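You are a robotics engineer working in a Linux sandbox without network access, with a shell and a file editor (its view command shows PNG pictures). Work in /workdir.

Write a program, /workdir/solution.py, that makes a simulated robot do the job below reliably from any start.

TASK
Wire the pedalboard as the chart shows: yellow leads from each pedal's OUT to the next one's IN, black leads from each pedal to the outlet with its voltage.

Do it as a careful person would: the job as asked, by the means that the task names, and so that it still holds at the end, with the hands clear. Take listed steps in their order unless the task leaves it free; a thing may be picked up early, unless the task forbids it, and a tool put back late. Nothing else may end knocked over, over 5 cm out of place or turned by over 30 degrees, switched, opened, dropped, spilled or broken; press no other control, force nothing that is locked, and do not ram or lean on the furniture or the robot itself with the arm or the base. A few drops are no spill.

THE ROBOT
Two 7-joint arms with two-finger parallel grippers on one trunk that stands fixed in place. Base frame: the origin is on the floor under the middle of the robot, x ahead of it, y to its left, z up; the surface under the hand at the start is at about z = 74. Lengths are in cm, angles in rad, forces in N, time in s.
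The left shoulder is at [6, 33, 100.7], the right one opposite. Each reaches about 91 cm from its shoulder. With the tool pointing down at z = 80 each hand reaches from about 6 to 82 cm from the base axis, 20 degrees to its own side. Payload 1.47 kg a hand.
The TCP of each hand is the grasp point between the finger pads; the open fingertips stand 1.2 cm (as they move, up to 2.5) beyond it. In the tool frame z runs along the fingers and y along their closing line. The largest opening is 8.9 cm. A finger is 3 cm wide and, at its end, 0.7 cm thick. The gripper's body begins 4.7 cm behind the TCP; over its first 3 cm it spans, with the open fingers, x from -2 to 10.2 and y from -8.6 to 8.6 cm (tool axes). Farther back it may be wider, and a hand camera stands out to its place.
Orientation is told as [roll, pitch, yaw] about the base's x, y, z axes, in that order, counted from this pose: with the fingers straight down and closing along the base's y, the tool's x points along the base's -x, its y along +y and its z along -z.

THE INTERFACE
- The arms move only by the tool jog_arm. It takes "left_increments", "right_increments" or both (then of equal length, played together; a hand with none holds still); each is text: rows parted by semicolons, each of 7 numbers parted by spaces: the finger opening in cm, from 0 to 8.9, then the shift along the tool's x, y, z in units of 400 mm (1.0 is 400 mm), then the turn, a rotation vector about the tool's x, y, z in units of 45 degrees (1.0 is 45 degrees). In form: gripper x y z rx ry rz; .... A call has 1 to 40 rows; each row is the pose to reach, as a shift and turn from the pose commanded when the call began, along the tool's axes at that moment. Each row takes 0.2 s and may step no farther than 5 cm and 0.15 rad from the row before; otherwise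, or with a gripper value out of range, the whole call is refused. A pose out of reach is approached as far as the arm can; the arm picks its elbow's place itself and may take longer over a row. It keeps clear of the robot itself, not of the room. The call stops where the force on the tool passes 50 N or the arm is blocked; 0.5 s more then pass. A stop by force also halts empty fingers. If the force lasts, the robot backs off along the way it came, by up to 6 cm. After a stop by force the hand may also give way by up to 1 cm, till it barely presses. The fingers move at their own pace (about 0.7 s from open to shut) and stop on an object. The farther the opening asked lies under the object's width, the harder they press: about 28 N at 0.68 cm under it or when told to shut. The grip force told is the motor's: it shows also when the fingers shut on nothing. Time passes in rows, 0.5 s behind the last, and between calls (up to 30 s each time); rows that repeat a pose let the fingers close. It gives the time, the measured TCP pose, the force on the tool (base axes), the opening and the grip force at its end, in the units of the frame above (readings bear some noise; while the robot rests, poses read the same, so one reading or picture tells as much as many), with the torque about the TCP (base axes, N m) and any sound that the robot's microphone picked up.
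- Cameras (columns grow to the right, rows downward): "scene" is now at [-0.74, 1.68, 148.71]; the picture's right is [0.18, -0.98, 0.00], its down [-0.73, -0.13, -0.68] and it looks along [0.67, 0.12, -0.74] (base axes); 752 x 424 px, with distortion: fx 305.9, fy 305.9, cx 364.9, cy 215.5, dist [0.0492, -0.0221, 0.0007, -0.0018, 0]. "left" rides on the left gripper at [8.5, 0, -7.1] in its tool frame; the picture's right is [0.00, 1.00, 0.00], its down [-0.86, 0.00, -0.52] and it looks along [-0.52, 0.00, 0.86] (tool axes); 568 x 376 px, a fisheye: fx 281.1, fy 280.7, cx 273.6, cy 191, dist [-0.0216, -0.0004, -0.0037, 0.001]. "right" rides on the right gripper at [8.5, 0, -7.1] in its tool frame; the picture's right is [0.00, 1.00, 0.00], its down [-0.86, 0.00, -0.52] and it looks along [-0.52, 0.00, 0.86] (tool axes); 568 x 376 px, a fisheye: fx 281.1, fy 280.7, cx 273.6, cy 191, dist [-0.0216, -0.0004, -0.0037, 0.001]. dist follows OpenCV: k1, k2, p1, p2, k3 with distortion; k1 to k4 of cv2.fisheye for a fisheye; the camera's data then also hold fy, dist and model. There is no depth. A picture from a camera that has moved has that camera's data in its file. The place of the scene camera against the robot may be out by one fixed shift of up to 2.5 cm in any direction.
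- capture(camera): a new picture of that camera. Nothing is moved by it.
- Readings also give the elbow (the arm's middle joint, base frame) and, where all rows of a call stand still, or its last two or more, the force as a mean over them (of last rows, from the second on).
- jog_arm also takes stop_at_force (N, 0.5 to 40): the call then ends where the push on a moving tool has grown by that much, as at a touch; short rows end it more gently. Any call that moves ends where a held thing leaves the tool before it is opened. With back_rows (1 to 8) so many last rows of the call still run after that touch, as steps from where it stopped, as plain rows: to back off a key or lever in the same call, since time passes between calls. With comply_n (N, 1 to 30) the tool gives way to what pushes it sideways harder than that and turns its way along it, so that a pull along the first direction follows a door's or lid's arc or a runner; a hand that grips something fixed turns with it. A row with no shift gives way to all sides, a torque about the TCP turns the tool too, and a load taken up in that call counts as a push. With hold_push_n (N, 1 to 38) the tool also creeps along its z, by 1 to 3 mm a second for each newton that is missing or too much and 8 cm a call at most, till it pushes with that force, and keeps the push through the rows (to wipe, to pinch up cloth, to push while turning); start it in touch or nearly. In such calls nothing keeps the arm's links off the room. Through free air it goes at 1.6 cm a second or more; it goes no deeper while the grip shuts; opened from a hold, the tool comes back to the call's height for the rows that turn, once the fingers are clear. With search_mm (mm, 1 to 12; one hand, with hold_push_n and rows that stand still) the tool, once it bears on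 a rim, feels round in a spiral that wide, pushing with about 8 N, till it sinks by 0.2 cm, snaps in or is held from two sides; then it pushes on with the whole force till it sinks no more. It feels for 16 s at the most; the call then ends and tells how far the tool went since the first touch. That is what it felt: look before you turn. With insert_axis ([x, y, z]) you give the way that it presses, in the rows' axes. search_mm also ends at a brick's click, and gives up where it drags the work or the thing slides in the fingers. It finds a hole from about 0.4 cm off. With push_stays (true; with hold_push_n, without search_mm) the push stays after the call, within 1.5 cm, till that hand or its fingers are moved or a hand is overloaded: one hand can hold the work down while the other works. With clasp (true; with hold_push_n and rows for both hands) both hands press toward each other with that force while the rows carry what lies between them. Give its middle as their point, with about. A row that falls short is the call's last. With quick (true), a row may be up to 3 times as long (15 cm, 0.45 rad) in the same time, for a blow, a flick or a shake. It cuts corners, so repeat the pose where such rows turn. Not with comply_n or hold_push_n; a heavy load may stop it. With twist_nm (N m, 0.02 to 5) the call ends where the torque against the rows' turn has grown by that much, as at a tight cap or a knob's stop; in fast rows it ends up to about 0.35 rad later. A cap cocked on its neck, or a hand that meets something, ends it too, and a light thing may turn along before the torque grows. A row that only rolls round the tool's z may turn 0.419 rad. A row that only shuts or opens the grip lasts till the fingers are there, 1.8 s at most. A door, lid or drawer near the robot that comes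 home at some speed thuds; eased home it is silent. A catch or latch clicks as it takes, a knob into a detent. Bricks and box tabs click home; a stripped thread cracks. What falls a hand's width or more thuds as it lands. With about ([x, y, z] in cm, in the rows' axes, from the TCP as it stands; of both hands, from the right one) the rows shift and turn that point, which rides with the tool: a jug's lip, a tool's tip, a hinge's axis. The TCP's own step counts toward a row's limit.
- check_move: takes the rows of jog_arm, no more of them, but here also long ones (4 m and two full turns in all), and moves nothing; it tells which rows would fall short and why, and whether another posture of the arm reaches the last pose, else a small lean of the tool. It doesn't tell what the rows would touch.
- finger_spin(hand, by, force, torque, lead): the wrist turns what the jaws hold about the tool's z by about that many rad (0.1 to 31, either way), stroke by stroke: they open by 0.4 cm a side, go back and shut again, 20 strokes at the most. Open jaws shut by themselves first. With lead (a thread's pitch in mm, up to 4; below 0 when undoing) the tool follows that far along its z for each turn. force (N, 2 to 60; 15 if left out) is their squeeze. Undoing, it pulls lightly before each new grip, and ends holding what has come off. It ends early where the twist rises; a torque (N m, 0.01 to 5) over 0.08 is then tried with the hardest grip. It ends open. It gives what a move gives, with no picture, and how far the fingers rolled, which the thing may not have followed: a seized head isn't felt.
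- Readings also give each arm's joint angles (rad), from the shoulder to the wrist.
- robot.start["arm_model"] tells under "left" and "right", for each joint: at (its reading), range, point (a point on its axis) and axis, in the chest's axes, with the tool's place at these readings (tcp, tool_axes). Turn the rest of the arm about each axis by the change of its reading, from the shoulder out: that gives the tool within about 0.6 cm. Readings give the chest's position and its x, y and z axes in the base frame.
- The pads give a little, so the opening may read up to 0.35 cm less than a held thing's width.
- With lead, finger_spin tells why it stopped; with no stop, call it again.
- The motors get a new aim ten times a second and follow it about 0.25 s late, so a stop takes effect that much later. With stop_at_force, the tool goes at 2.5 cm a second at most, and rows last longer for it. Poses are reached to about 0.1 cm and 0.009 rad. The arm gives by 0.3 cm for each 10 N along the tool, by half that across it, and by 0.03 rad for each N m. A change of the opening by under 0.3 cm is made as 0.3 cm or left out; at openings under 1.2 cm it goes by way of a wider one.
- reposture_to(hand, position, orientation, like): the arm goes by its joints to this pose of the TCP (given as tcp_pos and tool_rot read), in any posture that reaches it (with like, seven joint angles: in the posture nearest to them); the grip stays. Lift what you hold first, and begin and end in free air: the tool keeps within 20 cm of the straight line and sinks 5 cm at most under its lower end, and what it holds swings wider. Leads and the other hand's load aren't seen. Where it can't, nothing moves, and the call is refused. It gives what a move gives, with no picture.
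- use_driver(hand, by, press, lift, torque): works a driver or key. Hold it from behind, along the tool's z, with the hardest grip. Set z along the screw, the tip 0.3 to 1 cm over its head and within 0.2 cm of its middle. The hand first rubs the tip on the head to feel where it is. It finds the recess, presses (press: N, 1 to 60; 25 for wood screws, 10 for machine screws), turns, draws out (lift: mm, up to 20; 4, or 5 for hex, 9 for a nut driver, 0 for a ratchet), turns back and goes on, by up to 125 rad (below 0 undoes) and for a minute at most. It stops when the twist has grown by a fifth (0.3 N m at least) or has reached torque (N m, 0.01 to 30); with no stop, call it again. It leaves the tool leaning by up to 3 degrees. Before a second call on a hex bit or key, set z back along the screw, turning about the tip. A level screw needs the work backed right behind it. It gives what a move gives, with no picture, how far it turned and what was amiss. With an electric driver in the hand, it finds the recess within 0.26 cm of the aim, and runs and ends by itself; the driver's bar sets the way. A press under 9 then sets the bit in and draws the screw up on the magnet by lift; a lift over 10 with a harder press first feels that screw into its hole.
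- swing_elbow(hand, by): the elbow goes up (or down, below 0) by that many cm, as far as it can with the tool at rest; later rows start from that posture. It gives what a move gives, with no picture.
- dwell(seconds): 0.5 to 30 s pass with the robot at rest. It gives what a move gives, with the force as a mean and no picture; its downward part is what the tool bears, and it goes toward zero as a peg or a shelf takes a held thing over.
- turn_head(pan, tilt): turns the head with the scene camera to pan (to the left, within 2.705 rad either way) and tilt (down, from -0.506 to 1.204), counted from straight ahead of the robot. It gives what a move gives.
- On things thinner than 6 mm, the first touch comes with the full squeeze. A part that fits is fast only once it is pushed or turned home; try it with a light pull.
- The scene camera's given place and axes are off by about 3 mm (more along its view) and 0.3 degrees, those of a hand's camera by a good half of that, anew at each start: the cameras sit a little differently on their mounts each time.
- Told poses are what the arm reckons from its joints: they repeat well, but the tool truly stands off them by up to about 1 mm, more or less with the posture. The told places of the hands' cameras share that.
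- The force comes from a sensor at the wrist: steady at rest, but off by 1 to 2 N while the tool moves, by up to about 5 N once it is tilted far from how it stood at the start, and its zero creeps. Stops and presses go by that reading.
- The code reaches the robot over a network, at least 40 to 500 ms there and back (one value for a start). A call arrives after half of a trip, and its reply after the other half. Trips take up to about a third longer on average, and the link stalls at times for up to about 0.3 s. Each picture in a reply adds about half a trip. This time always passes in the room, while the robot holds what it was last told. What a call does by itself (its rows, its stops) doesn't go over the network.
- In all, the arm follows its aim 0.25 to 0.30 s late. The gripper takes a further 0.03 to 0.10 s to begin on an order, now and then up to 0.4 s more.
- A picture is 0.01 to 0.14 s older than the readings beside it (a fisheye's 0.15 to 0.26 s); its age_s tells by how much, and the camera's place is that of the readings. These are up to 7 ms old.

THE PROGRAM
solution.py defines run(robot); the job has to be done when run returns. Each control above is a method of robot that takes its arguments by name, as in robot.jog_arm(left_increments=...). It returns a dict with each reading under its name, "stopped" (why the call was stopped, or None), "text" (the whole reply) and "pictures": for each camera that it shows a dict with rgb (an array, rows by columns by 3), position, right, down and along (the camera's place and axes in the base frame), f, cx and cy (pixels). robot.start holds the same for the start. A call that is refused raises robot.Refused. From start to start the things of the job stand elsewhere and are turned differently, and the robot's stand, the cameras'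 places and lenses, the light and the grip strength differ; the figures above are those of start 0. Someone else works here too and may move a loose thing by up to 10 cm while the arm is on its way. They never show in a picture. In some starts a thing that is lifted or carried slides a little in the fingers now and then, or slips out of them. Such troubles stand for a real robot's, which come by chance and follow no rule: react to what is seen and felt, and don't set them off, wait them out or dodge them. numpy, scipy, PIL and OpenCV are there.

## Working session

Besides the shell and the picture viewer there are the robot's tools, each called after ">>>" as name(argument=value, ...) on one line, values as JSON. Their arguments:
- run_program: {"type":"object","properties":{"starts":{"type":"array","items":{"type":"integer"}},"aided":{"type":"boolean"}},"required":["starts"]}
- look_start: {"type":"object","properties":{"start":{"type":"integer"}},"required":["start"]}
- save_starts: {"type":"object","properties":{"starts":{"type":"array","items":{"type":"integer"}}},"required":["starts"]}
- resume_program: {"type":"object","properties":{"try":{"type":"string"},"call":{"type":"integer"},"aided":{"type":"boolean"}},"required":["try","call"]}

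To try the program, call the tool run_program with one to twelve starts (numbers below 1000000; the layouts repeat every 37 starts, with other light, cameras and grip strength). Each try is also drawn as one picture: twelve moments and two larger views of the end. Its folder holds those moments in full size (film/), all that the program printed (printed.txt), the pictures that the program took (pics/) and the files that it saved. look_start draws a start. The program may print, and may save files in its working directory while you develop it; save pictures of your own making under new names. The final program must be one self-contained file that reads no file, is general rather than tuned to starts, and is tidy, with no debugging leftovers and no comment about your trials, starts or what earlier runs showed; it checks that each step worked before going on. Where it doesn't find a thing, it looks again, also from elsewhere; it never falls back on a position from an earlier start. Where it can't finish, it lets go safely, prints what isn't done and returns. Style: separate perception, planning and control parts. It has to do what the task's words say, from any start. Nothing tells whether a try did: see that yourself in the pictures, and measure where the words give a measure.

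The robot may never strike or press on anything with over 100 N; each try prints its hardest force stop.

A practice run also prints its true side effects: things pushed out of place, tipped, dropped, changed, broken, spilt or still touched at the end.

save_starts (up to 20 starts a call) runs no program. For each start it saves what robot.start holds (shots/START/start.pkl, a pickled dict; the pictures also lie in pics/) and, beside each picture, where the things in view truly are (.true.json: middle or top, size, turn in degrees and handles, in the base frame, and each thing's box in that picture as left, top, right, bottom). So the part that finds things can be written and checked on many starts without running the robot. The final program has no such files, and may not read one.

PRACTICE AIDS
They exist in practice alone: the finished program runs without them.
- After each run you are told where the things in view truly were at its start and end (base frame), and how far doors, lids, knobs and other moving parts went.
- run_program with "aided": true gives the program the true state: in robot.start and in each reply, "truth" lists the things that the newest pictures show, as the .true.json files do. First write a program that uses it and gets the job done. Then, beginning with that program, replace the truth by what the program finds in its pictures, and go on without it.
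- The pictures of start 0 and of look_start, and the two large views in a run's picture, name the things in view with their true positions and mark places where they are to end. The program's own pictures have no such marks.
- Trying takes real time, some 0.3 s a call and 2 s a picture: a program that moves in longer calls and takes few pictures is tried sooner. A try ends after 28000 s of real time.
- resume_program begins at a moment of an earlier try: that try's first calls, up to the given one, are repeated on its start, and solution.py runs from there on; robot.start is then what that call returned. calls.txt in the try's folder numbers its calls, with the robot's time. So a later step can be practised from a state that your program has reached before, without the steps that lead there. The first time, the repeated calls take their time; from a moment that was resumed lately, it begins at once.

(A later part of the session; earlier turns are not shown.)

```bash
cd /workdir && cat src/40_control.py src/50_job.py
```

```text
# --------------------------------------------------------------------- control


class Arm:
    """One arm with its gripper and its camera."""
    MOST_ROWS, MOST_TURN = 40, 0.14

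    def __init__(self, robot, hand):
        self.robot, self.hand = robot, hand
        self.side = 1 if hand == 'left' else -1
        self.shoulder = np.array(robot.start['chest position']) + [6.0, 33.0 * self.side, 0.0]
        self.reading, self.opening = robot.start, WIDE
        self.turn = -np.pi * self.side
        self.sightings = [0.0]
        self.aim = None

    def read(self, name):
        return np.array(self.reading[f'{self.hand}_{name}'], float)

    @property
    def axes(self):
        return tool_axes(self.read('tool_rot'))

    @property
    def pose(self):
        """The measured pose; its heading counts whole turns of the wrist."""
        x = self.axes[:, 0]
        return Pose(self.read('tcp_pos'), self.turn + wrap(bearing(x) - self.turn), np.arcsin(x[2]))

    @property
    def gap(self):
        return float(self.read('finger_gap'))

    @property
    def camera_bias(self):
        """How far to the side of the fingers' middle this camera shows the plugs held there."""
        return float(np.median(self.sightings))

    def heard(self, sound):
        return any('heard' in line and sound in line for line in self.reading['text'].splitlines())

    def look(self):
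        picture = self.robot.capture(camera=self.hand)['pictures'][self.hand]
        keep(self, picture)  #DEV
        return View(picture, self.read('tcp_pos'), self.axes, self.gap)

    def play(self, targets, **options):
        """Play one row for each target (place, axes); True unless the call was stopped."""
        at, axes = self.aim or (self.read('tcp_pos'), self.axes)
        rows = []
        for place, turned in targets:
            shift = axes.T @ (place - at) / 40
            turn = Rotation.from_matrix(axes.T @ turned).as_rotvec() / (np.pi / 4)
            rows.append(' '.join(f'{value:.6f}' for value in (self.opening, *shift, *turn)))
        self.reading = self.robot.jog_arm(**{f'{self.hand}_increments': '; '.join(rows)}, **options)
        self.aim = None
        return not self.reading['stopped']

    def jog(self, poses, **options):
        """Play one row for each pose; True unless the call was stopped."""
        whole = self.play([(pose.at, pose.axes) for pose in poses], **options)
        at, heading = self.read('tcp_pos'), bearing(self.axes[:, 0])
        self.turn = min(poses, key=lambda p: np.linalg.norm(p.at - at) + 10 * abs(wrap(p.heading - heading))).heading
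        told(self, 'jog', len(rows := poses), poses[-1], options)  #DEV
        return whole

    def nudge(self, shift, turn=(0.0, 0.0, 0.0), pivot=(0.0, 0.0, 0.0)):
        """Shift the aim, which a loaded arm falls short of, and turn it about a pivot beside the TCP."""
        at, axes = self.aim or (self.read('tcp_pos'), self.axes)
        aim = at + shift - np.cross(turn, pivot), Rotation.from_rotvec(turn).as_matrix() @ axes
        if self.play([aim, aim]):
            self.aim = aim
        told(self, 'nudge', 2, Pose(aim[0], 0.0), {})  #DEV

    def relax(self):
        """Stop pushing, and stay in place."""
        if self.aim:
            self.jog([self.pose] * 2)

    def move(self, *waypoints, opening=None, step=4.0, **options):
        """Go through the waypoints in straight lines; True if the last one was reached."""
        self.opening = self.opening if opening is None else opening
        poses, last = [], self.pose
        for goal in waypoints:
            turn = np.hypot(goal.heading - last.heading, goal.tilt - last.tilt)
            count = int(np.ceil(max(np.linalg.norm(goal.at - last.at) / step, turn / self.MOST_TURN, 1)))
            poses += [last.toward(goal, k / count) for k in range(1, count + 1)]
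            last = goal
        for first in range(0, len(poses), self.MOST_ROWS):
            if not self.jog(poses[first:first + self.MOST_ROWS], **options):
                return False
        return self.is_at(last)

    def is_at(self, pose, within=0.5):
        now = self.pose
        return np.linalg.norm(now.at - pose.at) < within and abs(now.heading - pose.heading) < 0.05

    def grip(self, opening):
        self.move(self.pose, opening=opening)

    def travel(self, pose):
        """Take the empty hand to a pose well above the table, with the elbow up and the wrist unwound."""
        azimuth = bearing(pose.at - self.shoulder)
        roll = np.clip(pose.heading - azimuth, -3.0, 3.0)
        like = [-self.side * azimuth, 0.3, 0.0, 2.0, 0.0, 0.7, self.side * roll]
        try:
            self.reading = self.robot.reposture_to(hand=self.hand, position=pose.at.tolist(), like=like,
                                                   orientation=[0.0, pose.tilt, float(wrap(pose.heading + np.pi))])
        except self.robot.Refused as why:
            log('REFUSED', why)  #DEV
            return self.move(pose)
        self.turn = pose.heading
        told(self, 'travel', 0, pose, {})  #DEV
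        return self.is_at(pose)

    def settle(self, pose):
        """Take out what the last move left over."""
        for _ in range(2):
            if np.linalg.norm(self.pose.at - pose.at) > 0.1:
                self.jog([pose])

    def lower(self, pose, force=8.0):
        """Come down to the pose, feeling over the last stretch; gives how far above it the hand ended."""
        if self.pose.at[2] > pose.at[2] + 2.5:
            self.move(pose.moved(2.0 * UP), step=2.5)
        self.move(pose, step=0.5, stop_at_force=force)
        return self.pose.at[2] - pose.at[2]

    def rise(self, rise):
        """Go straight up to this height, as far as the arm reaches."""
        pose = self.pose
        if pose.at[2] < TABLE_Z + rise - 0.5:
            clear = pose.risen(min(rise, max(pose.at[2] - TABLE_Z, 12.0)))
            self.move(clear, within_reach(self.shoulder, pose.risen(rise)))

    def bear_on(self, pose, force, backward):
        """Touch down at the pose with shut fingers, then press with this force, drawing a little backward."""
        self.move(pose.moved(3.0 * UP), opening=0.0)
        rest = self.read('force')
        if abs(self.lower(pose.moved(-0.7 * UP), 4.0) - 0.7) > 0.6:
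            return False
        drift = 0.2 * (backward - ahead(pose.heading))
        depth, sink, slip = 0.0, 0.9, 0.0
        for _ in range(6):
            self.nudge(sink * (drift - UP) + slip)
            borne = self.read('force') - rest
            log('  BEAR', borne, sink)  #DEV
            if borne[2] > 0.9 * force:
                break
            depth += sink
            sink = min(depth * (force / max(borne[2], 1.0) - 1), 1.3)
            slip = (borne - borne[2] * (UP - 0.35 * backward)) / 40
        return borne[2] > 0.5 * force

    def push_home(self, home, way, pin, pivot, rest):
        """Push the entered plug on in small steps, giving way to side loads, until it snaps in."""
        for _ in range(16):
            force, torque = self.read('force') - rest[0], self.read('torque') - rest[1]
            push, short = -force @ way, (home - self.pose.at) @ way
            couple = torque - np.cross(pivot / 100, force)
            log('  PUSH', short, force, couple, self.gap)  #DEV
            if self.heard('snap') or short < -0.8 or push > (35.0 if short < pin - 0.2 else 12.0):
                break
            self.nudge(0.45 * way + (force + push * way) / 60, 0.04 * (couple - (couple @ way) * way), pivot)
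        snapped = self.heard('snap')
        self.relax()
        return snapped
# --------------------------------------------------------------------- the job


class Job:
    """Wires the chart lead by lead, with one hand at a time."""
    TRIES = 10

    def __init__(self, robot):
        self.arms = {hand: Arm(robot, hand) for hand in HANDS}
        self.parked = set()
        self.board = None
        self.taken = set()
        self.table = None
        self.bystanders = {link: [] for link in CHART}
        self.misses = []

    # ---- moving about

    def go(self, arm, pose):
        """Bring this empty hand to a pose above the table, with the other one out of the way."""
        for other in self.arms.values():
            if other is not arm:
                self.park(other)
        self.parked.discard(arm.hand)
        arm.rise(TRAVEL_RISE)
        above = within_reach(arm.shoulder, pose.risen(max(pose.at[2] - TABLE_Z, TRAVEL_RISE)))
        return arm.travel(above)

    def park(self, arm):
        if arm.hand not in self.parked:
            arm.rise(TRAVEL_RISE)
            arm.travel(Pose(arm.shoulder + [30.0, 19.0 * arm.side, 3.0], 0.5 * arm.side, 0.2))
            self.parked.add(arm.hand)

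    def look_from(self, arm, pose):
        self.go(arm, pose)
        pose = within_reach(arm.shoulder, pose)
        if arm.opening < WIDE or not arm.is_at(pose):
            arm.move(pose, pose, opening=WIDE)
        return arm.look()

    def nearest_arm(self, point):
        return min(self.arms.values(), key=lambda arm: np.linalg.norm(point - arm.shoulder))

    # ---- looking

    def find_board(self):
        views = []
        for x, y in ((52, 30), (52, -15), (62, 8), (42, 8), (60, 45), (60, -35)):
            spot = np.array([x, y, TABLE_Z + 26.0])
            views.append(self.look_from(self.nearest_arm(spot), Pose(spot, 0.0, 0.55)))
            rough = spot_board(views) if len(views) > 1 else None
            if rough and any([self.track_board(view, rough) for view in views]):
                return True
        return False

    def track_board(self, view, guess=None):
        """Take the board's pose from this view, if it shows it."""
        board = fit_board(view, guess or self.board)
        log('BOARD', board and np.array([board.x, board.y, 100 * board.heading]))  #DEV
        self.board = board or self.board
        return bool(board)

    def survey(self, u, v):
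        spot = self.board.point(u, v, 25.5)
        arm = self.nearest_arm(spot)
        self.table = TableMap(self.look_from(arm, Pose(spot, self.board.heading, 0.33)), self.board)
        return self.table

    def loose_plugs(self, table, kind):
        seated = [table.view.flatten(table.board.point(-BARREL / 2, SOCKETS[socket], SOCKET_RISE), table.Z)
                  for socket in self.taken]
        return [plug for plug in table.plugs(kind) if all(np.linalg.norm(plug.middle - at) > 1.5 for at in seated)]

    def best_grasp(self, table, plug, socket):
        grasps = [plan_grasp(table, plug, socket, arm, self.taken) for arm in self.arms.values()]
        grasps = [grasp for grasp in grasps if grasp]
        for grasp in grasps:
            grasp.cost += 0.004 * np.linalg.norm(plug.middle - self.arms[grasp.hand].shoulder) + self.missed(plug)
        return min(grasps, key=lambda grasp: grasp.cost, default=None)

    def missed(self, plug):
        return sum(plug.is_like(miss) for miss in self.misses)

    # ---- one lead

    def wire(self, link):
        for attempt in range(self.TRIES):
            empty = [socket for socket in link.sockets if socket not in self.taken]
            log('LINK', link.sockets, 'attempt', attempt, 'empty', empty)  #DEV
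            if len(empty) == 2:
                self.first_end(link)
            elif empty:
                self.second_end(link, next(iter(set(link.sockets) - set(empty))), empty[0], attempt)
            else:
                return

    def first_end(self, link):
        """Take a loose lead of the right kind and put one of its plugs in."""
        side, patch = np.sign(link.place), link.kind is PATCH
        spots = [(-21, link.place), (-21, link.place + 16), (-21, link.place - 16)] if patch else [(-16, 29 * side)]
        for u, v in spots + [(-22, 26 * side), (-8, 34 * side), (-20, 0), (-16, -29 * side)]:
            table = self.survey(u, v)
            plugs = self.loose_plugs(table, link.kind)
            choices = [self.rate_first(table, link, plug, plugs) for plug in plugs if plug.range < 48]
            choices = sorted(filter(None, choices), key=lambda choice: choice[0])
            if choices:
                break
        else:
            return
        cost, plug, twin, grasp = choices[0]
        log('FIRST', len(plugs), np.array(table.board.local(plug.middle)), plug.heading, 'twin', twin and np.array(table.board.local(twin.middle)), 'cost', cost, grasp and (grasp.hand, grasp.socket, grasp.crowding, grasp.direct))  #DEV
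        self.bystanders[link] = [other for other in plugs if other not in (plug, twin)]
        if not grasp or self.missed(plug) > 1:
            path, _ = table.follow(link.kind, plug.tail, plug.heading + np.pi)
            if self.tug(table, link.kind, path[:40][::-1], 0.0, False) or not grasp:
                return
        self.place(grasp, None, not patch and may_be_hooked(table, plug, twin))

    def rate_first(self, table, link, plug, plugs):
        """The cost of beginning the link with this plug, with the plug, its twin and the grasp."""
        twin = find_twin(table, plug, plugs)
        unfinished = any(len(self.taken & set(other.sockets)) == 1 for other in CHART if other.kind is link.kind)
        if unfinished and not twin:
            return None
        right_hand = bool(twin) and (twin.middle - plug.middle) @ ahead(plug.heading + np.pi / 2) > 0
        socket = link.sockets[1] if link.kind is PATCH and right_hand else link.sockets[0]
        grasp = self.best_grasp(table, plug, socket)
        v = table.board.local(plug.middle)[1]
        if link.kind is PATCH:
            cost = -0.06 * v + 0.25 * (not right_hand)
        else:
            cost = 0.05 * abs(v) + 2.0 * (v * link.place < 0)
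        return cost + 0.5 * (not twin) + (grasp.cost if grasp else 6.0), plug, twin, grasp

    def second_end(self, link, anchor, socket, attempt):
        """Follow the cord from the seated plug to the other one, and put that in."""
        kind, v = link.kind, SOCKETS[anchor]
        side, lost = np.sign(v), None
        for u, shift in ((-20, 3 if kind is PATCH else 8), (-12, 16), (-23, -10), (-26, 8)):
            table = self.survey(u, v + side * shift)
            plugs = self.loose_plugs(table, kind)
            tail = table.board.point(-BARREL - BOOT, v, SOCKET_RISE)
            heading = table.board.heading + np.pi
            shown, reached = table.follow(kind, tail, heading, plugs)
            costs = [cost + 5 * any(plug.is_like(other) for other in self.bystanders[link])
                     for plug, (cost, _) in zip(plugs, reached)]
            log('SECOND', [(np.array(table.board.local(p.middle)).round(1).tolist(), round(float(p.heading), 1), round(float(c), 1)) for p, c in zip(plugs, costs)], 'shown', len(shown) / 2)  #DEV
            if not lost or len(shown) > len(lost[1]):
                lost = table, shown
            if min(costs, default=np.inf) < 20:
                break
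        else:
            table, shown = lost
            self.tug(table, kind, shown, max(kind.cord - 0.5 * len(shown), 1.0), True)
            return
        plug, path = plugs[np.argmin(costs)], reached[np.argmin(costs)][1]
        grasp = self.best_grasp(table, plug, socket)
        log('  grasp', grasp and (grasp.hand, grasp.crowding, grasp.direct, grasp.cost))  #DEV
        if not grasp or self.missed(plug) > (grasp.crowding < CROWDED):
            if self.tug(table, kind, path, 0.0, True) or not grasp:
                return
        self.place(grasp, tail, False)

    # ---- one plug

    def place(self, grasp, tether, hooked):
        """Pick the plug up and seat it; tether is where its cord's other end is fast, if it is."""
        arm, socket = self.arms[grasp.hand], grasp.socket
        held = self.pick(arm, grasp)
        if not held:
            self.misses.append(grasp.plug)
            arm.rise(TRAVEL_RISE)
            return
        if grasp.direct and self.carry(arm, held, socket, tether, hooked):
            view = arm.look()
            held = self.check_hold(arm, held, view)
            if not held:
                self.let_go(arm, grasp.plug.kind)
                return
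            if self.track_board(view) and self.insert(arm, held, socket):
                return
        self.set_down(arm, held, socket, tether)

    def pick(self, arm, grasp):
        """Look again from just above the plug, then take it; gives the hold, or None."""
        self.go(arm, grasp.pose)
        if not arm.move(grasp.pose.risen(HOVER_RISE), opening=2.8):
            return None
        table = TableMap(arm.look(), self.board)
        plugs = [plug for plug in table.plugs(grasp.plug.kind) if plug.is_like(grasp.plug, 1.6)]
        close = plugs and plan_grasp(table, plugs[0], grasp.socket, arm, self.taken)
        log('HOVER', plugs and (plugs[0].shoulder - grasp.plug.shoulder, round(plugs[0].heading - grasp.plug.heading, 2), round(plugs[0].score, 2)), close and (close.crowding, close.opening, close.pose.tilt))  #DEV
        if not close or (close.crowding > CROWDED and not self.missed(grasp.plug)):
            return None
        plug, pose = close.plug, close.pose
        pose.heading = grasp.pose.heading + wrap(pose.heading - grasp.pose.heading)
        arm.move(pose.moved(5.0 * UP), pose.moved(2.0 * UP), opening=close.opening, step=2.5)
        if arm.lower(pose) > 0.3:
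            return None
        arm.grip(0.0)
        shoulder = (plug.shoulder - arm.pose.at) @ arm.axes
        held = Held(plug.kind, np.array([shoulder[0], arm.camera_bias, shoulder[2]]), arm.pose.tilt)
        held = self.check_hold(arm, held, arm.look())
        if not held or not 1.85 < held.shoulder[0] < 2.9:
            self.let_go(arm, plug.kind)
            return None
        return held

    @staticmethod
    def check_hold(arm, held, view):
        """The hold as this view of the hand's camera shows it, or None if the plug is not in the fingers."""
        seen = abs(arm.gap - 2 * held.kind.radius) < 0.25 and measure_held(view, held)
        log('HOLD', arm.gap, held.shoulder, np.array(seen))  #DEV
        if not seen:
            return None
        arm.sightings.append(held.shoulder[1] + seen[1])
        shoulder = held.shoulder + seen[0] * held.way
        shoulder[1] = arm.camera_bias
        return Held(held.kind, shoulder, held.tilt)

    def carry(self, arm, held, socket, tether, hooked):
        """Take the held plug to just before and above its socket, ready to stop if the cord snags."""
        board, start = self.board, arm.pose
        (u, v), goal = board.local(start.at), SOCKETS[socket]
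        before = held.pose_for(board.point(-held.kind.pin - 2.6, goal, CARRY_RISE), board.heading)
        path = [start.risen(before.at[2] - TABLE_Z)]
        if hooked:
            path.append(within_reach(arm.shoulder, Pose(board.point(-21, v, 33), start.heading, start.tilt)))
        elif u > -7:
            path.append(path[0].moved(-(u + 8) * ahead(board.heading)))
        if tether is None:
            path.append(held.pose_for(board.point(-11, goal, CARRY_RISE), board.heading))
        log('CARRY hooked', hooked)  #DEV
        return arm.move(*path, before, step=0.5, stop_at_force=5.0 if tether is not None else 8.0)

    def insert(self, arm, held, socket):
        """Seat the held plug while the other hand holds the board down; False if it is still in the fingers."""
        helper = next(other for other in self.arms.values() if other is not arm)
        seated = self.steady(helper, socket) and self.seat(arm, held, socket)
        if seated:
            self.taken.add(socket)
            log('SEATED', socket)  #DEV
            self.let_go(arm, held.kind)
        self.park(helper)
        return seated

    def steady(self, helper, socket):
        self.parked.discard(helper.hand)
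        for pose in plan_steadying(self.board, socket, helper.shoulder)[:2]:
            log('STEADY', np.array(self.board.local(pose.at)), pose.heading, pose.tilt)  #DEV
            helper.rise(TRAVEL_RISE)
            helper.travel(within_reach(helper.shoulder, pose.risen(TRAVEL_RISE)))
            if helper.bear_on(pose, 32.0, -ahead(self.board.heading)):
                return True
        return False

    def seat(self, arm, held, socket):
        """Feel the pin into the socket and push it home; else come back out and give False."""
        board, pin = self.board, held.kind.pin
        inward, home = ahead(board.heading), held.pose_for(board.socket(socket), board.heading)
        near = home.moved(-(pin + 0.6) * inward)
        pivot = home.axes @ (held.shoulder + 0.6 * pin * held.way)

        def short():
            return (home.at - arm.pose.at) @ inward

        arm.move(near.risen(arm.pose.at[2] - TABLE_Z), step=2.0)
        for search in (4, 8):
            arm.move(near, step=0.5, stop_at_force=8.0)
            arm.settle(near)
            if not arm.is_at(near):
                break
            rest = arm.read('force'), arm.read('torque')
            arm.move(home.moved(-0.4 * pin * inward), step=0.2, stop_at_force=7.0)
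            if short() > pin - 0.3 and not arm.heard('snap'):
                arm.jog([arm.pose] * 3, hold_push_n=9, search_mm=search, insert_axis=held.way.tolist(),
                        about=(held.shoulder + pin * held.way).tolist())
            snapped = arm.push_home(home.at, inward, pin, pivot, rest)
            log('INSERT', socket, snapped, 'off', arm.pose.at - home.at, 'tilt', arm.pose.tilt - held.tilt, 'yaw', arm.pose.heading - home.heading)  #DEV
            if snapped:
                return True
            for _ in range(3):
                if short() < pin + 0.3:
                    arm.move(arm.pose.moved(-(pin + 0.7 - short()) * inward), step=0.3)
        arm.move(arm.pose.moved(-1.5 * inward), arm.pose.moved(-1.5 * inward + 4.0 * UP), step=1.5)
        return False

    @staticmethod
    def let_go(arm, kind):
        arm.grip(2 * kind.radius + 0.7)
        arm.rise(TRAVEL_RISE)

    def set_down(self, arm, held, socket, tether):
        """Lay the held plug on bare table, where a hand that reaches its socket can take it anew."""
        board = self.board
        shoulders = [arm.shoulder, self.nearest_arm(board.socket(socket)).shoulder]
        spot = plan_set_down(self.table, arm.pose.at, shoulders, tether is not None and (tether, held.kind.cord - 7))
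        log('SETDOWN', np.array(board.local(spot)))  #DEV
        pose = held.pose_for(spot + 1.3 * ahead(board.heading) + held.kind.radius * UP, board.heading)
        height = CARRY_RISE + FINGER_REACH
        arm.move(arm.pose.risen(height), pose.risen(height), step=0.5, stop_at_force=8.0)
        arm.lower(arm.pose.risen(pose.at[2] - TABLE_Z + 0.1), 5.0)
        self.let_go(arm, held.kind)

    def tug(self, table, kind, path, unseen, anchored):
        """Draw a plug that can't be taken where it lies onto bare table, by its cord."""
        tugs = [plan_tug(table, kind, path, unseen, anchored, arm, self.taken) for arm in self.arms.values()]
        tug = min(filter(None, tugs), key=lambda tug: tug.cost, default=None)
        log('TUG', tug and (tug.hand, np.array(table.board.local(tug.pinch.at)), np.array(table.board.local(tug.goal.at)), tug.cost))  #DEV
        if not tug:
            return False
        arm = self.arms[tug.hand]
        self.go(arm, tug.pinch)
        arm.move(tug.pinch.risen(HOVER_RISE), opening=2.0)
        if arm.lower(tug.pinch.moved(-0.15 * UP), 3.0) < 1.0:
            arm.grip(0.0)
            arm.move(arm.pose.risen(6.5), tug.goal.risen(6.5), tug.goal.moved(0.6 * UP), step=0.5, stop_at_force=5.0)
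            arm.grip(2.0)
        arm.rise(TRAVEL_RISE)
        return True

    # ---- the whole board

    def inspect(self):
        """Look down on the row of plugs, and strike off those that are not there."""
        for place in (17.0, 0.0, -17.0):
            spot = self.board.point(-6.5, place, 16.0)
            arm = self.nearest_arm(spot)
            view = self.look_from(arm, Pose(spot, self.board.heading, 0.55))
            for link in CHART:
                for socket in link.sockets:
                    if abs(SOCKETS[socket] - place) < 8.5 and not shows_seated(view, self.board, socket, link.kind):
                        log('NOT SEATED', socket)  #DEV
                        self.taken.discard(socket)

    def left_over(self):
        return [link for link in CHART if not self.taken >= set(link.sockets)]

    def run(self):
        if self.find_board():
            for _ in range(2):
                for link in self.left_over():
                    self.wire(link)
                self.inspect()
                if not self.left_over():
                    break
        else:
            print('The pedalboard was not found.')
        for arm in self.arms.values():
            self.park(arm)
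        for link in self.left_over():
            print(f'Not done: the {link.kind.name} lead from {link.sockets[0]} to {link.sockets[1]}.')


def run(robot):
    Job(robot).run()
```

```bash
cd /workdir && cat src/20_table.py src/25_hand.py src/30_plan.py
```

```text
def disc(radius):
    size = 2 * int(round(radius)) + 1
    return cv2.getStructuringElement(cv2.MORPH_ELLIPSE, (size, size))


def ramp(value, low, high):
    return np.clip((value - low) / (high - low), 0, 1)


def masked_blur(image, mask, sigma):
    """The image smoothed over the masked pixels alone, and carried on into the gaps between them."""
    total, weight = 0.0, 1e-12
    for scale, share in ((1, 1.0), (4, 0.02), (16, 1e-4)):
        small = [cv2.resize(layer, None, fx=1 / (2 * scale), fy=1 / (2 * scale), interpolation=cv2.INTER_AREA)
                 for layer in (image * mask, mask)]
        blurred = [cv2.resize(cv2.GaussianBlur(layer, (0, 0), sigma / 2), image.shape[::-1]) for layer in small]
        total, weight = total + share * blurred[0], weight + share * blurred[1]
    return total / weight


class TableMap:
    """What one view shows of the leads, laid flat at the height of a lying plug."""
    SCALE = 8
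    Z = TABLE_Z + 0.55

    def __init__(self, view, board):
        self.view, self.board = view, board
        span = min(1.4 * (view.position[2] - TABLE_Z), 42)
        self.grid = level_grid(*(view.position[:2, None] + [-span, span]).ravel(), self.Z, self.SCALE)
        self.origin = self.grid[0, 0]
        self.rgb = view.sample(self.grid)
        self.seen = (view.sample(self.grid, view.open_pixels()) > 0.99) & ~self._behind_board()
        self._classify()

    def cells(self, points):
        return (points[..., :2] - self.origin[:2]) * self.SCALE

    def read(self, layer, points, outside=0.0):
        cells = np.moveaxis(self.cells(points), -1, 0)
        return ndimage.map_coordinates(layer, cells, np.float32, order=1, cval=outside)

    def colour(self, kind):
        return self.yellow if kind is PATCH else self.black

    def _behind_board(self):
        corners = box_corners((-0.5, BOARD_DEPTH), (-BOARD_HALF - 0.1, BOARD_HALF + 0.1), (1.4, 3.0))
        cases = box_corners((-0.1, BOARD_DEPTH), (-BOARD_HALF + 1.2, BOARD_HALF - 1.2), (PEDAL_RISE + 0.2,))
        flat = self.view.flatten(self.board.point(*np.r_[corners, cases].T), self.Z)
        hidden = np.zeros(self.grid.shape[:2], np.uint8)
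        cv2.fillConvexPoly(hidden, cv2.convexHull(np.round(self.cells(flat)[:, ::-1]).astype(np.int32)), 1)
        return hidden > 0

    def _find_top(self, blank):
        """The table top: the hull of the large blank patches."""
        count, labels, stats, _ = cv2.connectedComponentsWithStats(blank.astype(np.uint8))
        large = np.flatnonzero(stats[1:, cv2.CC_STAT_AREA] > 60 * self.SCALE ** 2) + 1
        top = np.zeros(blank.shape, np.uint8)
        if len(large):
            cv2.fillConvexPoly(top, cv2.convexHull(cv2.findNonZero(np.isin(labels, large).astype(np.uint8))), 1)
        return top > 0

    def _classify(self):
        """Split the picture into table top, yellow, black and bare metal, each from 0 to 1."""
        red, green, blue = cv2.split(cv2.GaussianBlur(self.rgb, (0, 0), 0.6))
        u, v = self.board.local(self.grid)
        tint = cv2.GaussianBlur((blue - red) / (blue + red + 20), (0, 0), 1.2)
        sure = self.seen & (u > -22) & (abs(v) < 42)
        usual_tint, usual_blue = (np.median(layer[sure if sure.sum() > 500 else self.seen]) for layer in (tint, blue))
        blank = self.seen & (tint > 0.35 * usual_tint) & (blue > 0.35 * usual_blue)
        blank = cv2.morphologyEx(blank.astype(np.uint8), cv2.MORPH_OPEN, disc(3))
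        self.top = self._find_top(blank)
        inner = (cv2.erode(blank, disc(2)) * self.top).astype(np.float32)
        light, warmth = (masked_blur(layer, inner, self.SCALE) + 1e-3 for layer in (green, red / (blue + 5)))

        on, bright = self.seen & self.top, green / light
        self.yellow = ramp(((red + green) / 2 - blue) / light, 0.0, 0.5) * on
        plain = ramp(self.yellow, 0.5, 0.1) * on
        grey = ramp(red / (blue + 5) / warmth, 1.1, 1.3) * plain
        self.black = ramp(bright, 0.78, 0.52) * plain
        self.metal = np.maximum(grey * ramp(bright, 0.62, 0.88), ramp(bright, 1.15, 1.35) * plain)
        self.pin = np.maximum(self.metal, 0.8 * np.maximum(grey, self.black))
        self.thing = np.maximum(self.yellow, np.maximum(self.black, self.metal))

    def _plug_score(self, kind, shoulders, headings):
        """How well a plug of this kind fits at each of these places, at most 1."""
        way, side = ahead(headings), ahead(headings + np.pi / 2)

        def mean(layer, alongs, acrosses):
            spots = np.array(list(itertools.product(alongs, acrosses)))
            points = shoulders[..., None, :] + spots[:, :1] * way[..., None, :] + spots[:, 1:] * side[..., None, :]
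            return self.read(layer, points).mean(-1)

        colour, body = self.colour(kind), (-0.45, -1.0, -1.6, -2.2)
        barrel = mean(colour, body, (-kind.radius + 0.2, 0, kind.radius - 0.2))
        beside = mean(colour, body, (-kind.radius - 0.3, kind.radius + 0.3))
        shine, pins = (self.pin, np.linspace(0.5, 2.7, 5)) if kind is PATCH else (self.metal, (0.3, 0.5, 0.7))
        pin = mean(shine, pins, (-0.1, 0.1)) - 0.5 * mean(shine, pins, (-0.7, 0.7))
        boot = mean(self.black, (-3.1, -3.4), (-0.08, 0.08)) - 0.6 * mean(self.black, (-3.3, -3.6), (-0.7, 0.7))
        front = mean(colour, (0.6, 0.85), (-0.45, 0, 0.45))
        fit = 0.3 * barrel - 0.2 * beside + 0.45 * np.minimum(pin / 0.65, 1) + 0.25 * boot - 0.15 * front
        return fit - 1.5 * np.maximum(0.75 - barrel, 0) - np.maximum(0.2 - pin, 0)

    def plugs(self, kind):
        """The loose plugs of this kind."""
        kernel = disc(0.75 * kind.radius * self.SCALE).astype(np.float32)
        thick = cv2.filter2D(self.colour(kind), -1, kernel / kernel.sum()) > 0.7
        middles = self.grid[::2, ::2][thick[::2, ::2]]
        if not len(middles):
            return []
        headings = np.radians(np.arange(0, 360, 10.0))
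        shoulders = middles[:, None] + ahead(headings) * BARREL / 2
        scores = self._plug_score(kind, shoulders, np.broadcast_to(headings, shoulders.shape[:2]))
        turns, scores = scores.argmax(1), scores.max(1)
        found = []
        while scores.max() > 0.35:
            best = scores.argmax()
            plug = self._refine(kind, shoulders[best, turns[best]], headings[turns[best]])
            scores[np.linalg.norm(middles - middles[best], axis=1) < 1.0] = 0
            if plug.score > 0.5 and not any(plug.overlaps(other) for other in found):
                found.append(plug)
        return found

    def _refine(self, kind, shoulder, heading):
        middle = shoulder - ahead(heading) * BARREL / 2
        moves = box_corners(*[np.arange(-2, 3)] * 3)
        for step in (0.16, 0.07):
            middles = middle + moves * [step, step, 0]
            headings = heading + moves[:, 2] * step / 2
            scores = self._plug_score(kind, middles + ahead(headings) * BARREL / 2, headings)
            weight = np.exp((scores - scores.max()) / 0.012)
            middle, heading = weight @ middles / weight.sum(), weight @ headings / weight.sum()
        middle = self.view.flatten(middle, TABLE_Z + kind.radius)
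        return Plug(kind, middle + ahead(heading) * BARREL / 2, wrap(heading), scores.max(),
                    np.linalg.norm(middle - self.view.position))

    def crowding(self, centre, heading, inner, outer, shift):
        """The share of the strips beside this line, where the fingers land and close, that is not bare table."""
        acrosses = np.r_[np.linspace(inner, outer + shift, 7), -np.linspace(inner, outer - shift, 7)]
        spots = np.array(list(itertools.product(np.linspace(-PAD_HALF, PAD_HALF, 17), acrosses)))
        points = centre + spots[:, :1] * ahead(heading) + spots[:, 1:] * ahead(heading + np.pi / 2)
        return np.mean(self.read(self.thing, points) > 0.55)

    def room(self):
        """For each cell, how far it is from the nearest lead and from the table's edge."""
        leads = cv2.morphologyEx((np.maximum(self.yellow, self.black) > 0.55).astype(np.uint8), cv2.MORPH_OPEN, disc(1))
        top = np.pad(self.top.astype(np.uint8), 1)
        return (cv2.distanceTransform(1 - leads, cv2.DIST_L2, 3) / self.SCALE,
                cv2.distanceTransform(top, cv2.DIST_L2, 3)[1:-1, 1:-1] / self.SCALE)

    def follow(self, kind, start, heading, plugs=()):
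        """Follow a cord from start, by a beam search for a smooth path along its colour.

        Gives the path as far as the cord shows, and for each of the plugs the cost and the path of reaching it.
        """
        step, turns = 0.5, np.linspace(-0.45, 0.45, 11)
        evidence = np.maximum(self.colour(kind), 0.6 * (self.yellow if kind is POWER else self.black))
        misfit = np.where(self.seen & self.top, 1 - np.minimum(cv2.blur(evidence, (2, 2), anchor=(0, 0)) / 0.75, 1), 0.45)
        shifts = np.linspace(-0.4, 0.4, 5)
        paths = (self.view.flatten(start, self.Z) + shifts[:, None] * ahead(heading + np.pi / 2))[:, None]
        headings, bends, costs = np.full(5, float(heading)), np.zeros(5), shifts ** 2
        shown, gain, reached = paths[2], 0.0, [(np.inf, None)] * len(plugs)
        for count in range(1, int(1.25 * kind.cord / step)):
            parents, bend = np.repeat(np.arange(len(costs)), len(turns)), np.tile(turns, len(costs))
            way = headings[parents] + bend
            ends = paths[parents, -1] + step * ahead(way)
            cost = costs[parents] + self.read(misfit, ends, 0.45) + 2.0 * bend ** 2 + 2.0 * (bend - bends[parents]) ** 2
            order = np.argsort(cost)
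            keys = np.round(np.c_[ends[order, :2] / 0.25, way[order] / 0.15]) @ [1e7, 1e3, 1]
            kept = order[np.sort(np.unique(keys, return_index=True)[1])[:900]]
            paths = np.concatenate([paths[parents[kept]], ends[kept, None]], 1)
            headings, bends, costs = way[kept], bend[kept], cost[kept]
            if 0.35 * count - costs[0] > gain and count * step < 1.1 * kind.cord:
                shown, gain = paths[0], 0.35 * count - costs[0]
            for k, plug in enumerate(plugs):
                miss = np.linalg.norm(paths[:, -1, :2] - plug.tail[:2], axis=1)
                total = (costs + (miss / 0.6) ** 2 + (wrap(headings - plug.heading) / 0.6) ** 2
                         + ((count * step - kind.cord) / 3.5) ** 2)
                if total.min() < reached[k][0]:
                    reached[k] = total.min(), paths[total.argmin()]
        return shown, reached
@dataclass
class Held:
    """A plug in the fingers: where its shoulder sits in the tool frame, and the tilt that keeps it level."""
    kind: Kind
    shoulder: np.ndarray
    tilt: float

    @property
    def way(self):
        return np.array([np.cos(self.tilt), 0.0, np.sin(self.tilt)])

    def pose_for(self, shoulder, heading):
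        """The TCP pose that puts the plug's shoulder there."""
        pose = Pose(shoulder, heading, self.tilt)
        return pose.moved(-pose.axes @ self.shoulder)


def measure_held(view, held):
    """How far ahead of and beside its expected place the held plug shows, or None if it doesn't."""
    kind, scale = held.kind, 25
    steps = np.arange(-1.6, kind.pin + 1.8, 1 / scale)
    along, across = np.meshgrid(steps, np.arange(-1.6, 1.6, 1 / scale), indexing='ij')
    plane = held.shoulder + along[..., None] * held.way + across[..., None] * [0, 1, 0]
    red, green, blue = cv2.split(cv2.GaussianBlur(view.sample(view.tcp + plane @ view.axes.T), (0, 0), 1.0))
    tint = (blue - red) / (blue + red + 20)
    table_tint, light = (max(np.percentile(layer[along > 0.5], 60), 0.02) for layer in (tint, green))
    solid = np.maximum(ramp(tint / table_tint, 0.75, 0.35), ramp(green / light, 0.6, 0.4)).astype(np.float32)

    sight = (view.position - view.tcp) @ view.axes - held.shoulder
    slant = sight @ held.way / np.linalg.norm(np.cross(sight, held.way))
    pin = np.hypot(np.maximum(along - kind.pin + kind.pin_radius, 0), across) < kind.pin_radius
    shape = pin | (np.hypot(np.maximum(along, 0) / slant, across) < kind.radius)
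    depth = ndimage.distance_transform_edt(shape) - ndimage.distance_transform_edt(~shape)
    rim = (abs(depth) < 0.22 * scale) & (along > -0.2)
    inside, outside = rim & shape, rim & ~shape
    kernel = (inside / inside.sum() - outside / outside.sum()).astype(np.float32)
    match = cv2.matchTemplate(solid, kernel[scale:-scale, scale // 2:-(scale // 2)], cv2.TM_CCORR)
    row, column = ndimage.center_of_mass(np.maximum(match - 0.92 * match.max(), 1e-9))
    beside = (column - scale // 2) / scale

    strip = np.log(blue[:, abs(across[0] - beside) < 0.13].mean(1) + 0.15 * light)
    root = (row - scale) / scale - kind.pin_radius * slant
    edge = ndimage.gaussian_filter1d(strip, 0.08 * scale, order=1) * scale * (abs(steps - root) < 0.55)
    if match.max() < 0.25 or edge.max() < 1.2:
        return None
    return np.average(steps, weights=np.maximum(edge - 0.6 * edge.max(), 0)) + kind.pin_radius * slant, beside


def shows_seated(view, board, socket, kind):
    """Whether this view from above shows a barrel standing out of the socket."""
    u, v = np.meshgrid(np.linspace(-2.3, -1.5, 5), SOCKETS[socket] + np.linspace(-0.3, 0.3, 5))
    red, green, blue = np.median(view.sample(board.point(u, v, SOCKET_RISE)).reshape(-1, 3), 0)
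    if kind is PATCH:
        return blue < 0.6 * green
    u, v = np.meshgrid(np.linspace(-6, -2, 9), SOCKETS[socket] + np.linspace(-4, 4, 17))
    return green < 0.62 * np.percentile(view.sample(board.point(u, v))[..., 1], 70) and blue > 0.6 * green
# -------------------------------------------------------------------- planning

CARRY_RISE, HOVER_RISE, TRAVEL_RISE = 8.5, 9.5, 19.0
LEAST_MARGIN, CROWDED, HANDS_APART = 1.5, 0.03, 16.4


def reach_margin(shoulder, pose):
    """How far the wrist is inside the shell that the arm reaches."""
    fingers = pose.axes[:, 2]
    way = shoulder - (pose.at - 24.7 * fingers)
    span = np.hypot(np.linalg.norm(np.cross(way, fingers)) - 7.6, way @ fingers)
    return min(64.9 - span, span - 12.0)


def reach_cost(shoulder, *poses):
    margin = min(reach_margin(shoulder, pose) for pose in poses)
    return np.inf if margin < LEAST_MARGIN else 0.3 * ramp(margin, 5.0, LEAST_MARGIN)


def within_reach(shoulder, pose):
    """The nearest pose at this height that the arm reaches with ease."""
    outward = ahead(bearing(pose.at - shoulder))
    for shift in sorted(np.arange(-40, 20.0), key=abs):
        if reach_margin(shoulder, pose.moved(shift * outward)) > 2.5:
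            return pose.moved(shift * outward)
    return pose


def unwound(shoulder, at, heading):
    """This heading, with the whole turns that keep the wrist within its range."""
    azimuth = bearing(at - shoulder)
    return azimuth + wrap(heading - azimuth)


def hits_board(pose, opening, board, taken):
    """Whether the gripper at this pose would touch the board, a pedal or a seated plug."""
    half = opening / 2
    outline = [(1.6, half + 0.7, 2.5), (1.6, half + 1.2, 1.8), (1.6, half + 1.3, 0.0), (1.6, half + 1.9, -1.4),
               (1.5, 4.6, -2.6), (1.5, 5.8, -3.8)]
    parts = [box_corners((-x, 0, x), np.linspace(-y, y, 7), (z,)) for x, y, z in outline]
    parts.append(box_corners(np.linspace(-3.0, 10.2, 8), np.linspace(-7, 7, 9), (-4.7,)))
    points = pose.at + np.concatenate(parts) @ pose.axes.T
    (u, v), rise, spare = board.local(points), points[:, 2] - TABLE_Z, 0.5
    over = board.distance(points) < spare + 0.3
    hit = (over & (rise < PEDAL_RISE + spare)) | (over & (u > 2.0) & (rise < KNOB_RISE + spare))
    for socket in taken:
        hit |= (u > -BARREL - BOOT - spare) & (u < 0) & (abs(v - SOCKETS[socket]) < 1.1) & (rise < SOCKET_RISE + 1.1)
    return hit.any()


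def plan_steadying(board, socket, shoulder):
    """Poses, best first, at which the hand of this shoulder bears on a bare top while the other works at the socket."""
    poses = []
    for u, v in BARE_TOPS:
        apart, touch = np.sign(shoulder[1]) * (v - SOCKETS[socket]), board.point(u, v, PEDAL_RISE)
        for tilt in np.arange(0.1, 0.9, 0.1) if apart > HANDS_APART else ():
            pose = Pose(touch, bearing(touch - shoulder), tilt)
            pose = pose.moved(-pose.axes @ [-1.2, 0.0, FINGER_REACH])
            if reach_margin(shoulder, pose.moved(5.0 * UP)) > 3.0:
                poses.append((0.1 * apart + 0.6 * max(18.0 - apart, 0) + 2 * tilt, pose))
                break
    return [pose for _, pose in sorted(poses, key=lambda pair: pair[0])]


@dataclass
class Grasp:
    """One way to take a plug; direct if the same hand can also seat it."""
    hand: str
    plug: Plug
    socket: str
    pose: Pose
    opening: float
    crowding: float
    direct: bool
    cost: float


def hold_for(kind, tilt, back, aside):
    """The hold with the fingertips just off the table and the pads' middle so far back from the shoulder."""
    lift = 0.06 + 1.2 * np.sin(tilt)
    held = Held(kind, np.array([0.0, aside, FINGER_REACH - (kind.radius - lift) / np.cos(tilt)]), tilt)
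    held.shoulder = held.shoulder + back * held.way
    return held


def plan_grasp(table, plug, socket, arm, taken):
    """This arm's best way to take the plug for that socket, or None."""
    board, kind, grasps = table.board, plug.kind, []
    heading = unwound(arm.shoulder, plug.middle, plug.heading)
    steadied = 0.0 if plan_steadying(board, socket, arm.shoulder * [1, -1, 1]) else np.inf
    for tilt, back, (slack, shift) in itertools.product((0.1, 0.25), (2.05, 2.4),
                                                        ((1.2, 0.0), (0.8, 0.0), (1.0, 0.2), (1.0, -0.2))):
        held, opening = hold_for(kind, tilt, back, arm.camera_bias), 2 * kind.radius + slack
        aside = shift * ahead(heading + np.pi / 2)
        pose = held.pose_for(plug.shoulder + aside, heading)
        cost = reach_cost(arm.shoulder, pose)
        if np.isinf(cost) or hits_board(pose, opening, board, taken):
            continue
        onward = steadied + reach_cost(arm.shoulder, held.pose_for(board.socket(socket), board.heading))
        crowding = table.crowding(plug.along(-back), heading, kind.radius + 0.4, opening / 2 + 0.85, shift)
        cost += min(onward, 2.5) + 12 * crowding + 2 * tilt + 0.3 * back - 0.2 * slack + 0.2 * abs(shift) - 0.575
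        grasps.append(Grasp(arm.hand, plug, socket, pose, opening, crowding, np.isfinite(onward), cost))
    return min(grasps, key=lambda grasp: grasp.cost, default=None)


def find_twin(table, plug, plugs):
    """The other plug of a loose lead: the one its cord runs to, else the one that lies beside it."""
    others = [other for other in plugs if other is not plug]
    _, reached = table.follow(plug.kind, plug.tail, plug.heading + np.pi, others)
    costs = [min(cost, 9 + 2 * abs(np.linalg.norm(other.middle - plug.middle) - 4.0)
                 + 2 * abs((other.middle - plug.middle) @ ahead(plug.heading))
                 + 4 * abs(wrap(other.heading - plug.heading)))
             for other, (cost, _) in zip(others, reached)]
    return others[np.argmin(costs)] if min(costs, default=np.inf) < 16 else None


def may_be_hooked(table, plug, twin):
    """Whether the lead's loop may lie round one of the board's front feet."""
    strands = []
    for end in filter(None, (plug, twin)):
        path, _ = table.follow(end.kind, end.tail, end.heading + np.pi)
        path = np.r_[[end.middle], path[:int(end.kind.cord)]]
        if table.board.distance(path).min() > 2.5:
            return False
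        unseen = max(end.kind.cord / 2 - 0.5 * (len(path) - 2), 0)
        strands.append(np.r_[path, [path[-1] + unseen * ahead(bearing(path[-1] - path[max(-6, -len(path))]))]])
    outline = np.concatenate([strands[0], strands[-1][::-1]])[:, :2].astype(np.float32)
    feet = table.board.point(FOOT[0], np.array([-FOOT[1], FOOT[1]]))
    return any(cv2.pointPolygonTest(outline, tuple(foot[:2]), True) > (-0.5 if twin else -5.0) for foot in feet)


def open_ground(table, points):
    """How well a plug could be taken at each of these places: 0 at best, else below."""
    from_leads, from_edge = (table.read(layer, points) for layer in table.room)
    from_board = table.board.distance(points)
    return (np.minimum(from_leads - 3.5, 0) + np.minimum(from_board - 10, 0) * 0.6
            + np.minimum(from_edge - 6, 0) * ramp(from_board, 5, 7))


def spots_before(board):
    return board.point(*box_corners(np.arange(-26, -7.0), np.arange(-42, 43.0), (0,))[:, :2].T)


def plan_set_down(table, near, shoulders, tether=None):
    """A bare spot near this one within reach of all these shoulders, and within a tether (point, length)."""
    spots = spots_before(table.board)
    score = open_ground(table, spots) + 0.5 * open_ground(table, spots + 2.5 * ahead(table.board.heading))
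    score -= 0.05 * np.linalg.norm((spots - near)[:, :2], axis=1)
    for shoulder in shoulders:
        distance = np.linalg.norm((spots - shoulder)[:, :2], axis=1)
        score -= np.maximum(distance - 65, 0) + np.maximum(30 - distance, 0)
    if tether:
        score -= 2 * np.maximum(np.linalg.norm(spots - tether[0], axis=1) - tether[1], 0)
    return spots[score.argmax()]


@dataclass
class Tug:
    """Where to pinch a cord and where to take it, so that its plug trails onto bare table."""
    hand: str
    pinch: Pose
    goal: Pose
    cost: float


def plan_tug(table, kind, path, unseen, anchored, arm, taken):
    """This arm's best tug on a cord that runs along path and so much farther to its plug, or None."""
    board, spots, tugs = table.board, spots_before(table.board), []
    distance = np.linalg.norm((spots - arm.shoulder)[:, :2], axis=1)
    spots = spots[(distance > 30) & (distance < 68)]
    from_edge = table.room[1]
    for k in range(len(path) - 3, 16 if anchored else 2, -2):
        leash = 0.5 * (len(path) - 1 - k) + unseen + BOOT + BARREL / 2
        point = table.view.flatten(path[k], TABLE_Z + kind.cord_radius)
        heading = bearing(path[k + 2] - path[k - 2])
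        crowding = table.crowding(point, heading, kind.cord_radius + 0.45, 1.7, 0.0)
        at = np.r_[point[:2], TABLE_Z + FINGER_REACH]
        pinches = [Pose(at, unwound(arm.shoulder, at, heading + turn)) for turn in (0, np.pi)]
        pinches = [(pose, turn) for pose, turn in zip(pinches, (0, np.pi))
                   if np.isfinite(reach_cost(arm.shoulder, pose)) and not hits_board(pose, 2.0, board, taken)]
        if not pinches or leash < 4.2 or table.read(from_edge, point[None])[0] < 0.8 or not len(spots):
            continue
        end = path[-1] + (unseen + BOOT + BARREL / 2) * ahead(bearing(path[-1] - path[-4]))
        source = path[-1] if unseen else end
        apart = np.linalg.norm((source - spots)[:, :2], axis=1)
        drawn = apart - (leash - (unseen + BOOT + BARREL / 2 if unseen else 0))
        score = open_ground(table, spots + leash * ahead(bearing(source - spots))) + 0.3 * open_ground(table, spots)
        score -= np.maximum(4 - drawn, 0) + 0.03 * apart
        if anchored:
            score -= 3 * np.maximum(np.linalg.norm(spots - path[0], axis=1) - (0.5 * k - 3), 0)
        spot, (pinch, turn) = spots[score.argmax()], pinches[0]
        facing = pinch.heading + wrap(bearing(source - spot) + turn - pinch.heading)
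        azimuth = bearing(spot - arm.shoulder)
        goal = Pose(spot + FINGER_REACH * UP, np.clip(facing, azimuth - 3.0, azimuth + 3.0))
        if not hits_board(goal, 2.0, board, taken):
            tugs.append(Tug(arm.hand, pinch, goal, 30 * crowding + 0.1 * leash - score.max()))
    return min(tugs, key=lambda tug: tug.cost, default=None)
```

>>> resume_program(try="012_start26", call=26)

```text
start 26: the program crashed; ended at 104 s after 31 calls; force stops 0; side effects: pb board is still touched; picture: runs/016_start26/film.png
truly, at the start (base frame, cm): patch lead middle [41.3, 21.3, 74.3]; patch plug middle [34.8, 28.4, 74.7], turned 11.0 degrees; patch plug middle [38.3, 30.4, 74.7], turned -6.0 degrees; patch lead middle [35.7, 5.5, 74.3]; patch plug middle [32.9, 14.6, 74.7], turned -13.0 degrees; patch plug middle [36.8, 15.0, 74.7], turned -73.0 degrees; patch lead middle [36.7, -10.4, 74.3]; patch plug middle [35.8, -0.9, 74.8], turned -55.0 degrees; patch plug middle [39.7, -1.3, 74.7], turned -19.0 degrees; power lead middle [47.2, 50.6, 74.3]; power plug middle [37.3, 48.6, 74.6], turned 72.0 degrees; power plug middle [37.3, 52.6, 74.6], turned -26.0 degrees; power lead middle [56.2, 38.3, 74.3]; power plug middle [46.2, 39.2, 74.6], turned 56.0 degrees; power plug middle [47.3, 43.1, 74.6], turned -48.0 degrees; power lead middle [53.2, -14.7, 74.2]
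truly, at the end (base frame, cm): patch lead middle [37.7, 28.7, 75.9]; patch plug middle [39.9, 39.9, 74.7], turned 157.0 degrees; patch plug middle [48.6, 27.6, 78.7], turned 99.0 degrees; patch lead middle [35.7, 5.5, 74.3]; patch plug middle [32.9, 14.6, 74.7], turned -13.0 degrees; patch plug middle [36.8, 15.0, 74.7], turned -73.0 degrees; patch lead middle [36.7, -10.4, 74.3]; patch plug middle [35.8, -0.9, 74.8], turned -55.0 degrees; patch plug middle [39.7, -1.3, 74.7], turned -19.0 degrees; power lead middle [47.2, 50.6, 74.3]; power plug middle [37.3, 48.6, 74.6], turned 72.0 degrees; power plug middle [37.3, 52.6, 74.6], turned -26.0 degrees; power lead middle [53.0, 37.4, 74.3]; power plug middle [44.3, 39.4, 74.6], turned -121.0 degrees; power plug middle [44.0, 43.7, 74.6], turned 51.0 degrees; power lead middle [53.1, -14.9, 74.4]
Traceback (most recent call last):
  File "solution.py", line 1312, in run
    J.insert(arm,held,'PHASER IN')
    ~~~~~~~~^^^^^^^^^^^^^^^^^^^^^^
  File "solution.py", line 1191, in insert
    self.park(helper)
    ~~~~~~~~~^^^^^^^^
  File "solution.py", line 977, in park
    arm.rise(TRAVEL_RISE)
    ~~~~~~~~^^^^^^^^^^^^^
  File "solution.py", line 911, in rise
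    self.move(clear, within_reach(self.shoulder, pose.risen(rise)))
    ~~~~~~~~~^^^^^^^^^^^^^^^^^^^^^^^^^^^^^^^^^^^^^^^^^^^^^^^^^^^^^^
  File "solution.py", line 867, in move
    if not self.jog(poses[first:first + self.MOST_ROWS], **options):
           ~~~~~~~~^^^^^^^^^^^^^^^^^^^^^^^^^^^^^^^^^^^^^^^^^^^^^^^^
  File "solution.py", line 838, in jog
    whole = self.play([(pose.at, pose.axes) for pose in poses], **options)
  File "solution.py", line 832, in play
    self.reading = self.robot.jog_arm(**{f'{self.hand}_increments': '; '.join(rows)}, **options)
                   ~~~~~~~~~~~~~~~~~~^^^^^^^^^^^^^^^^^^^^^^^^^^^^^^^^^^^^^^^^^^^^^^^^^^^^^^^^^^^
Refused: row 1 steps farther than a row can; nothing moved
```

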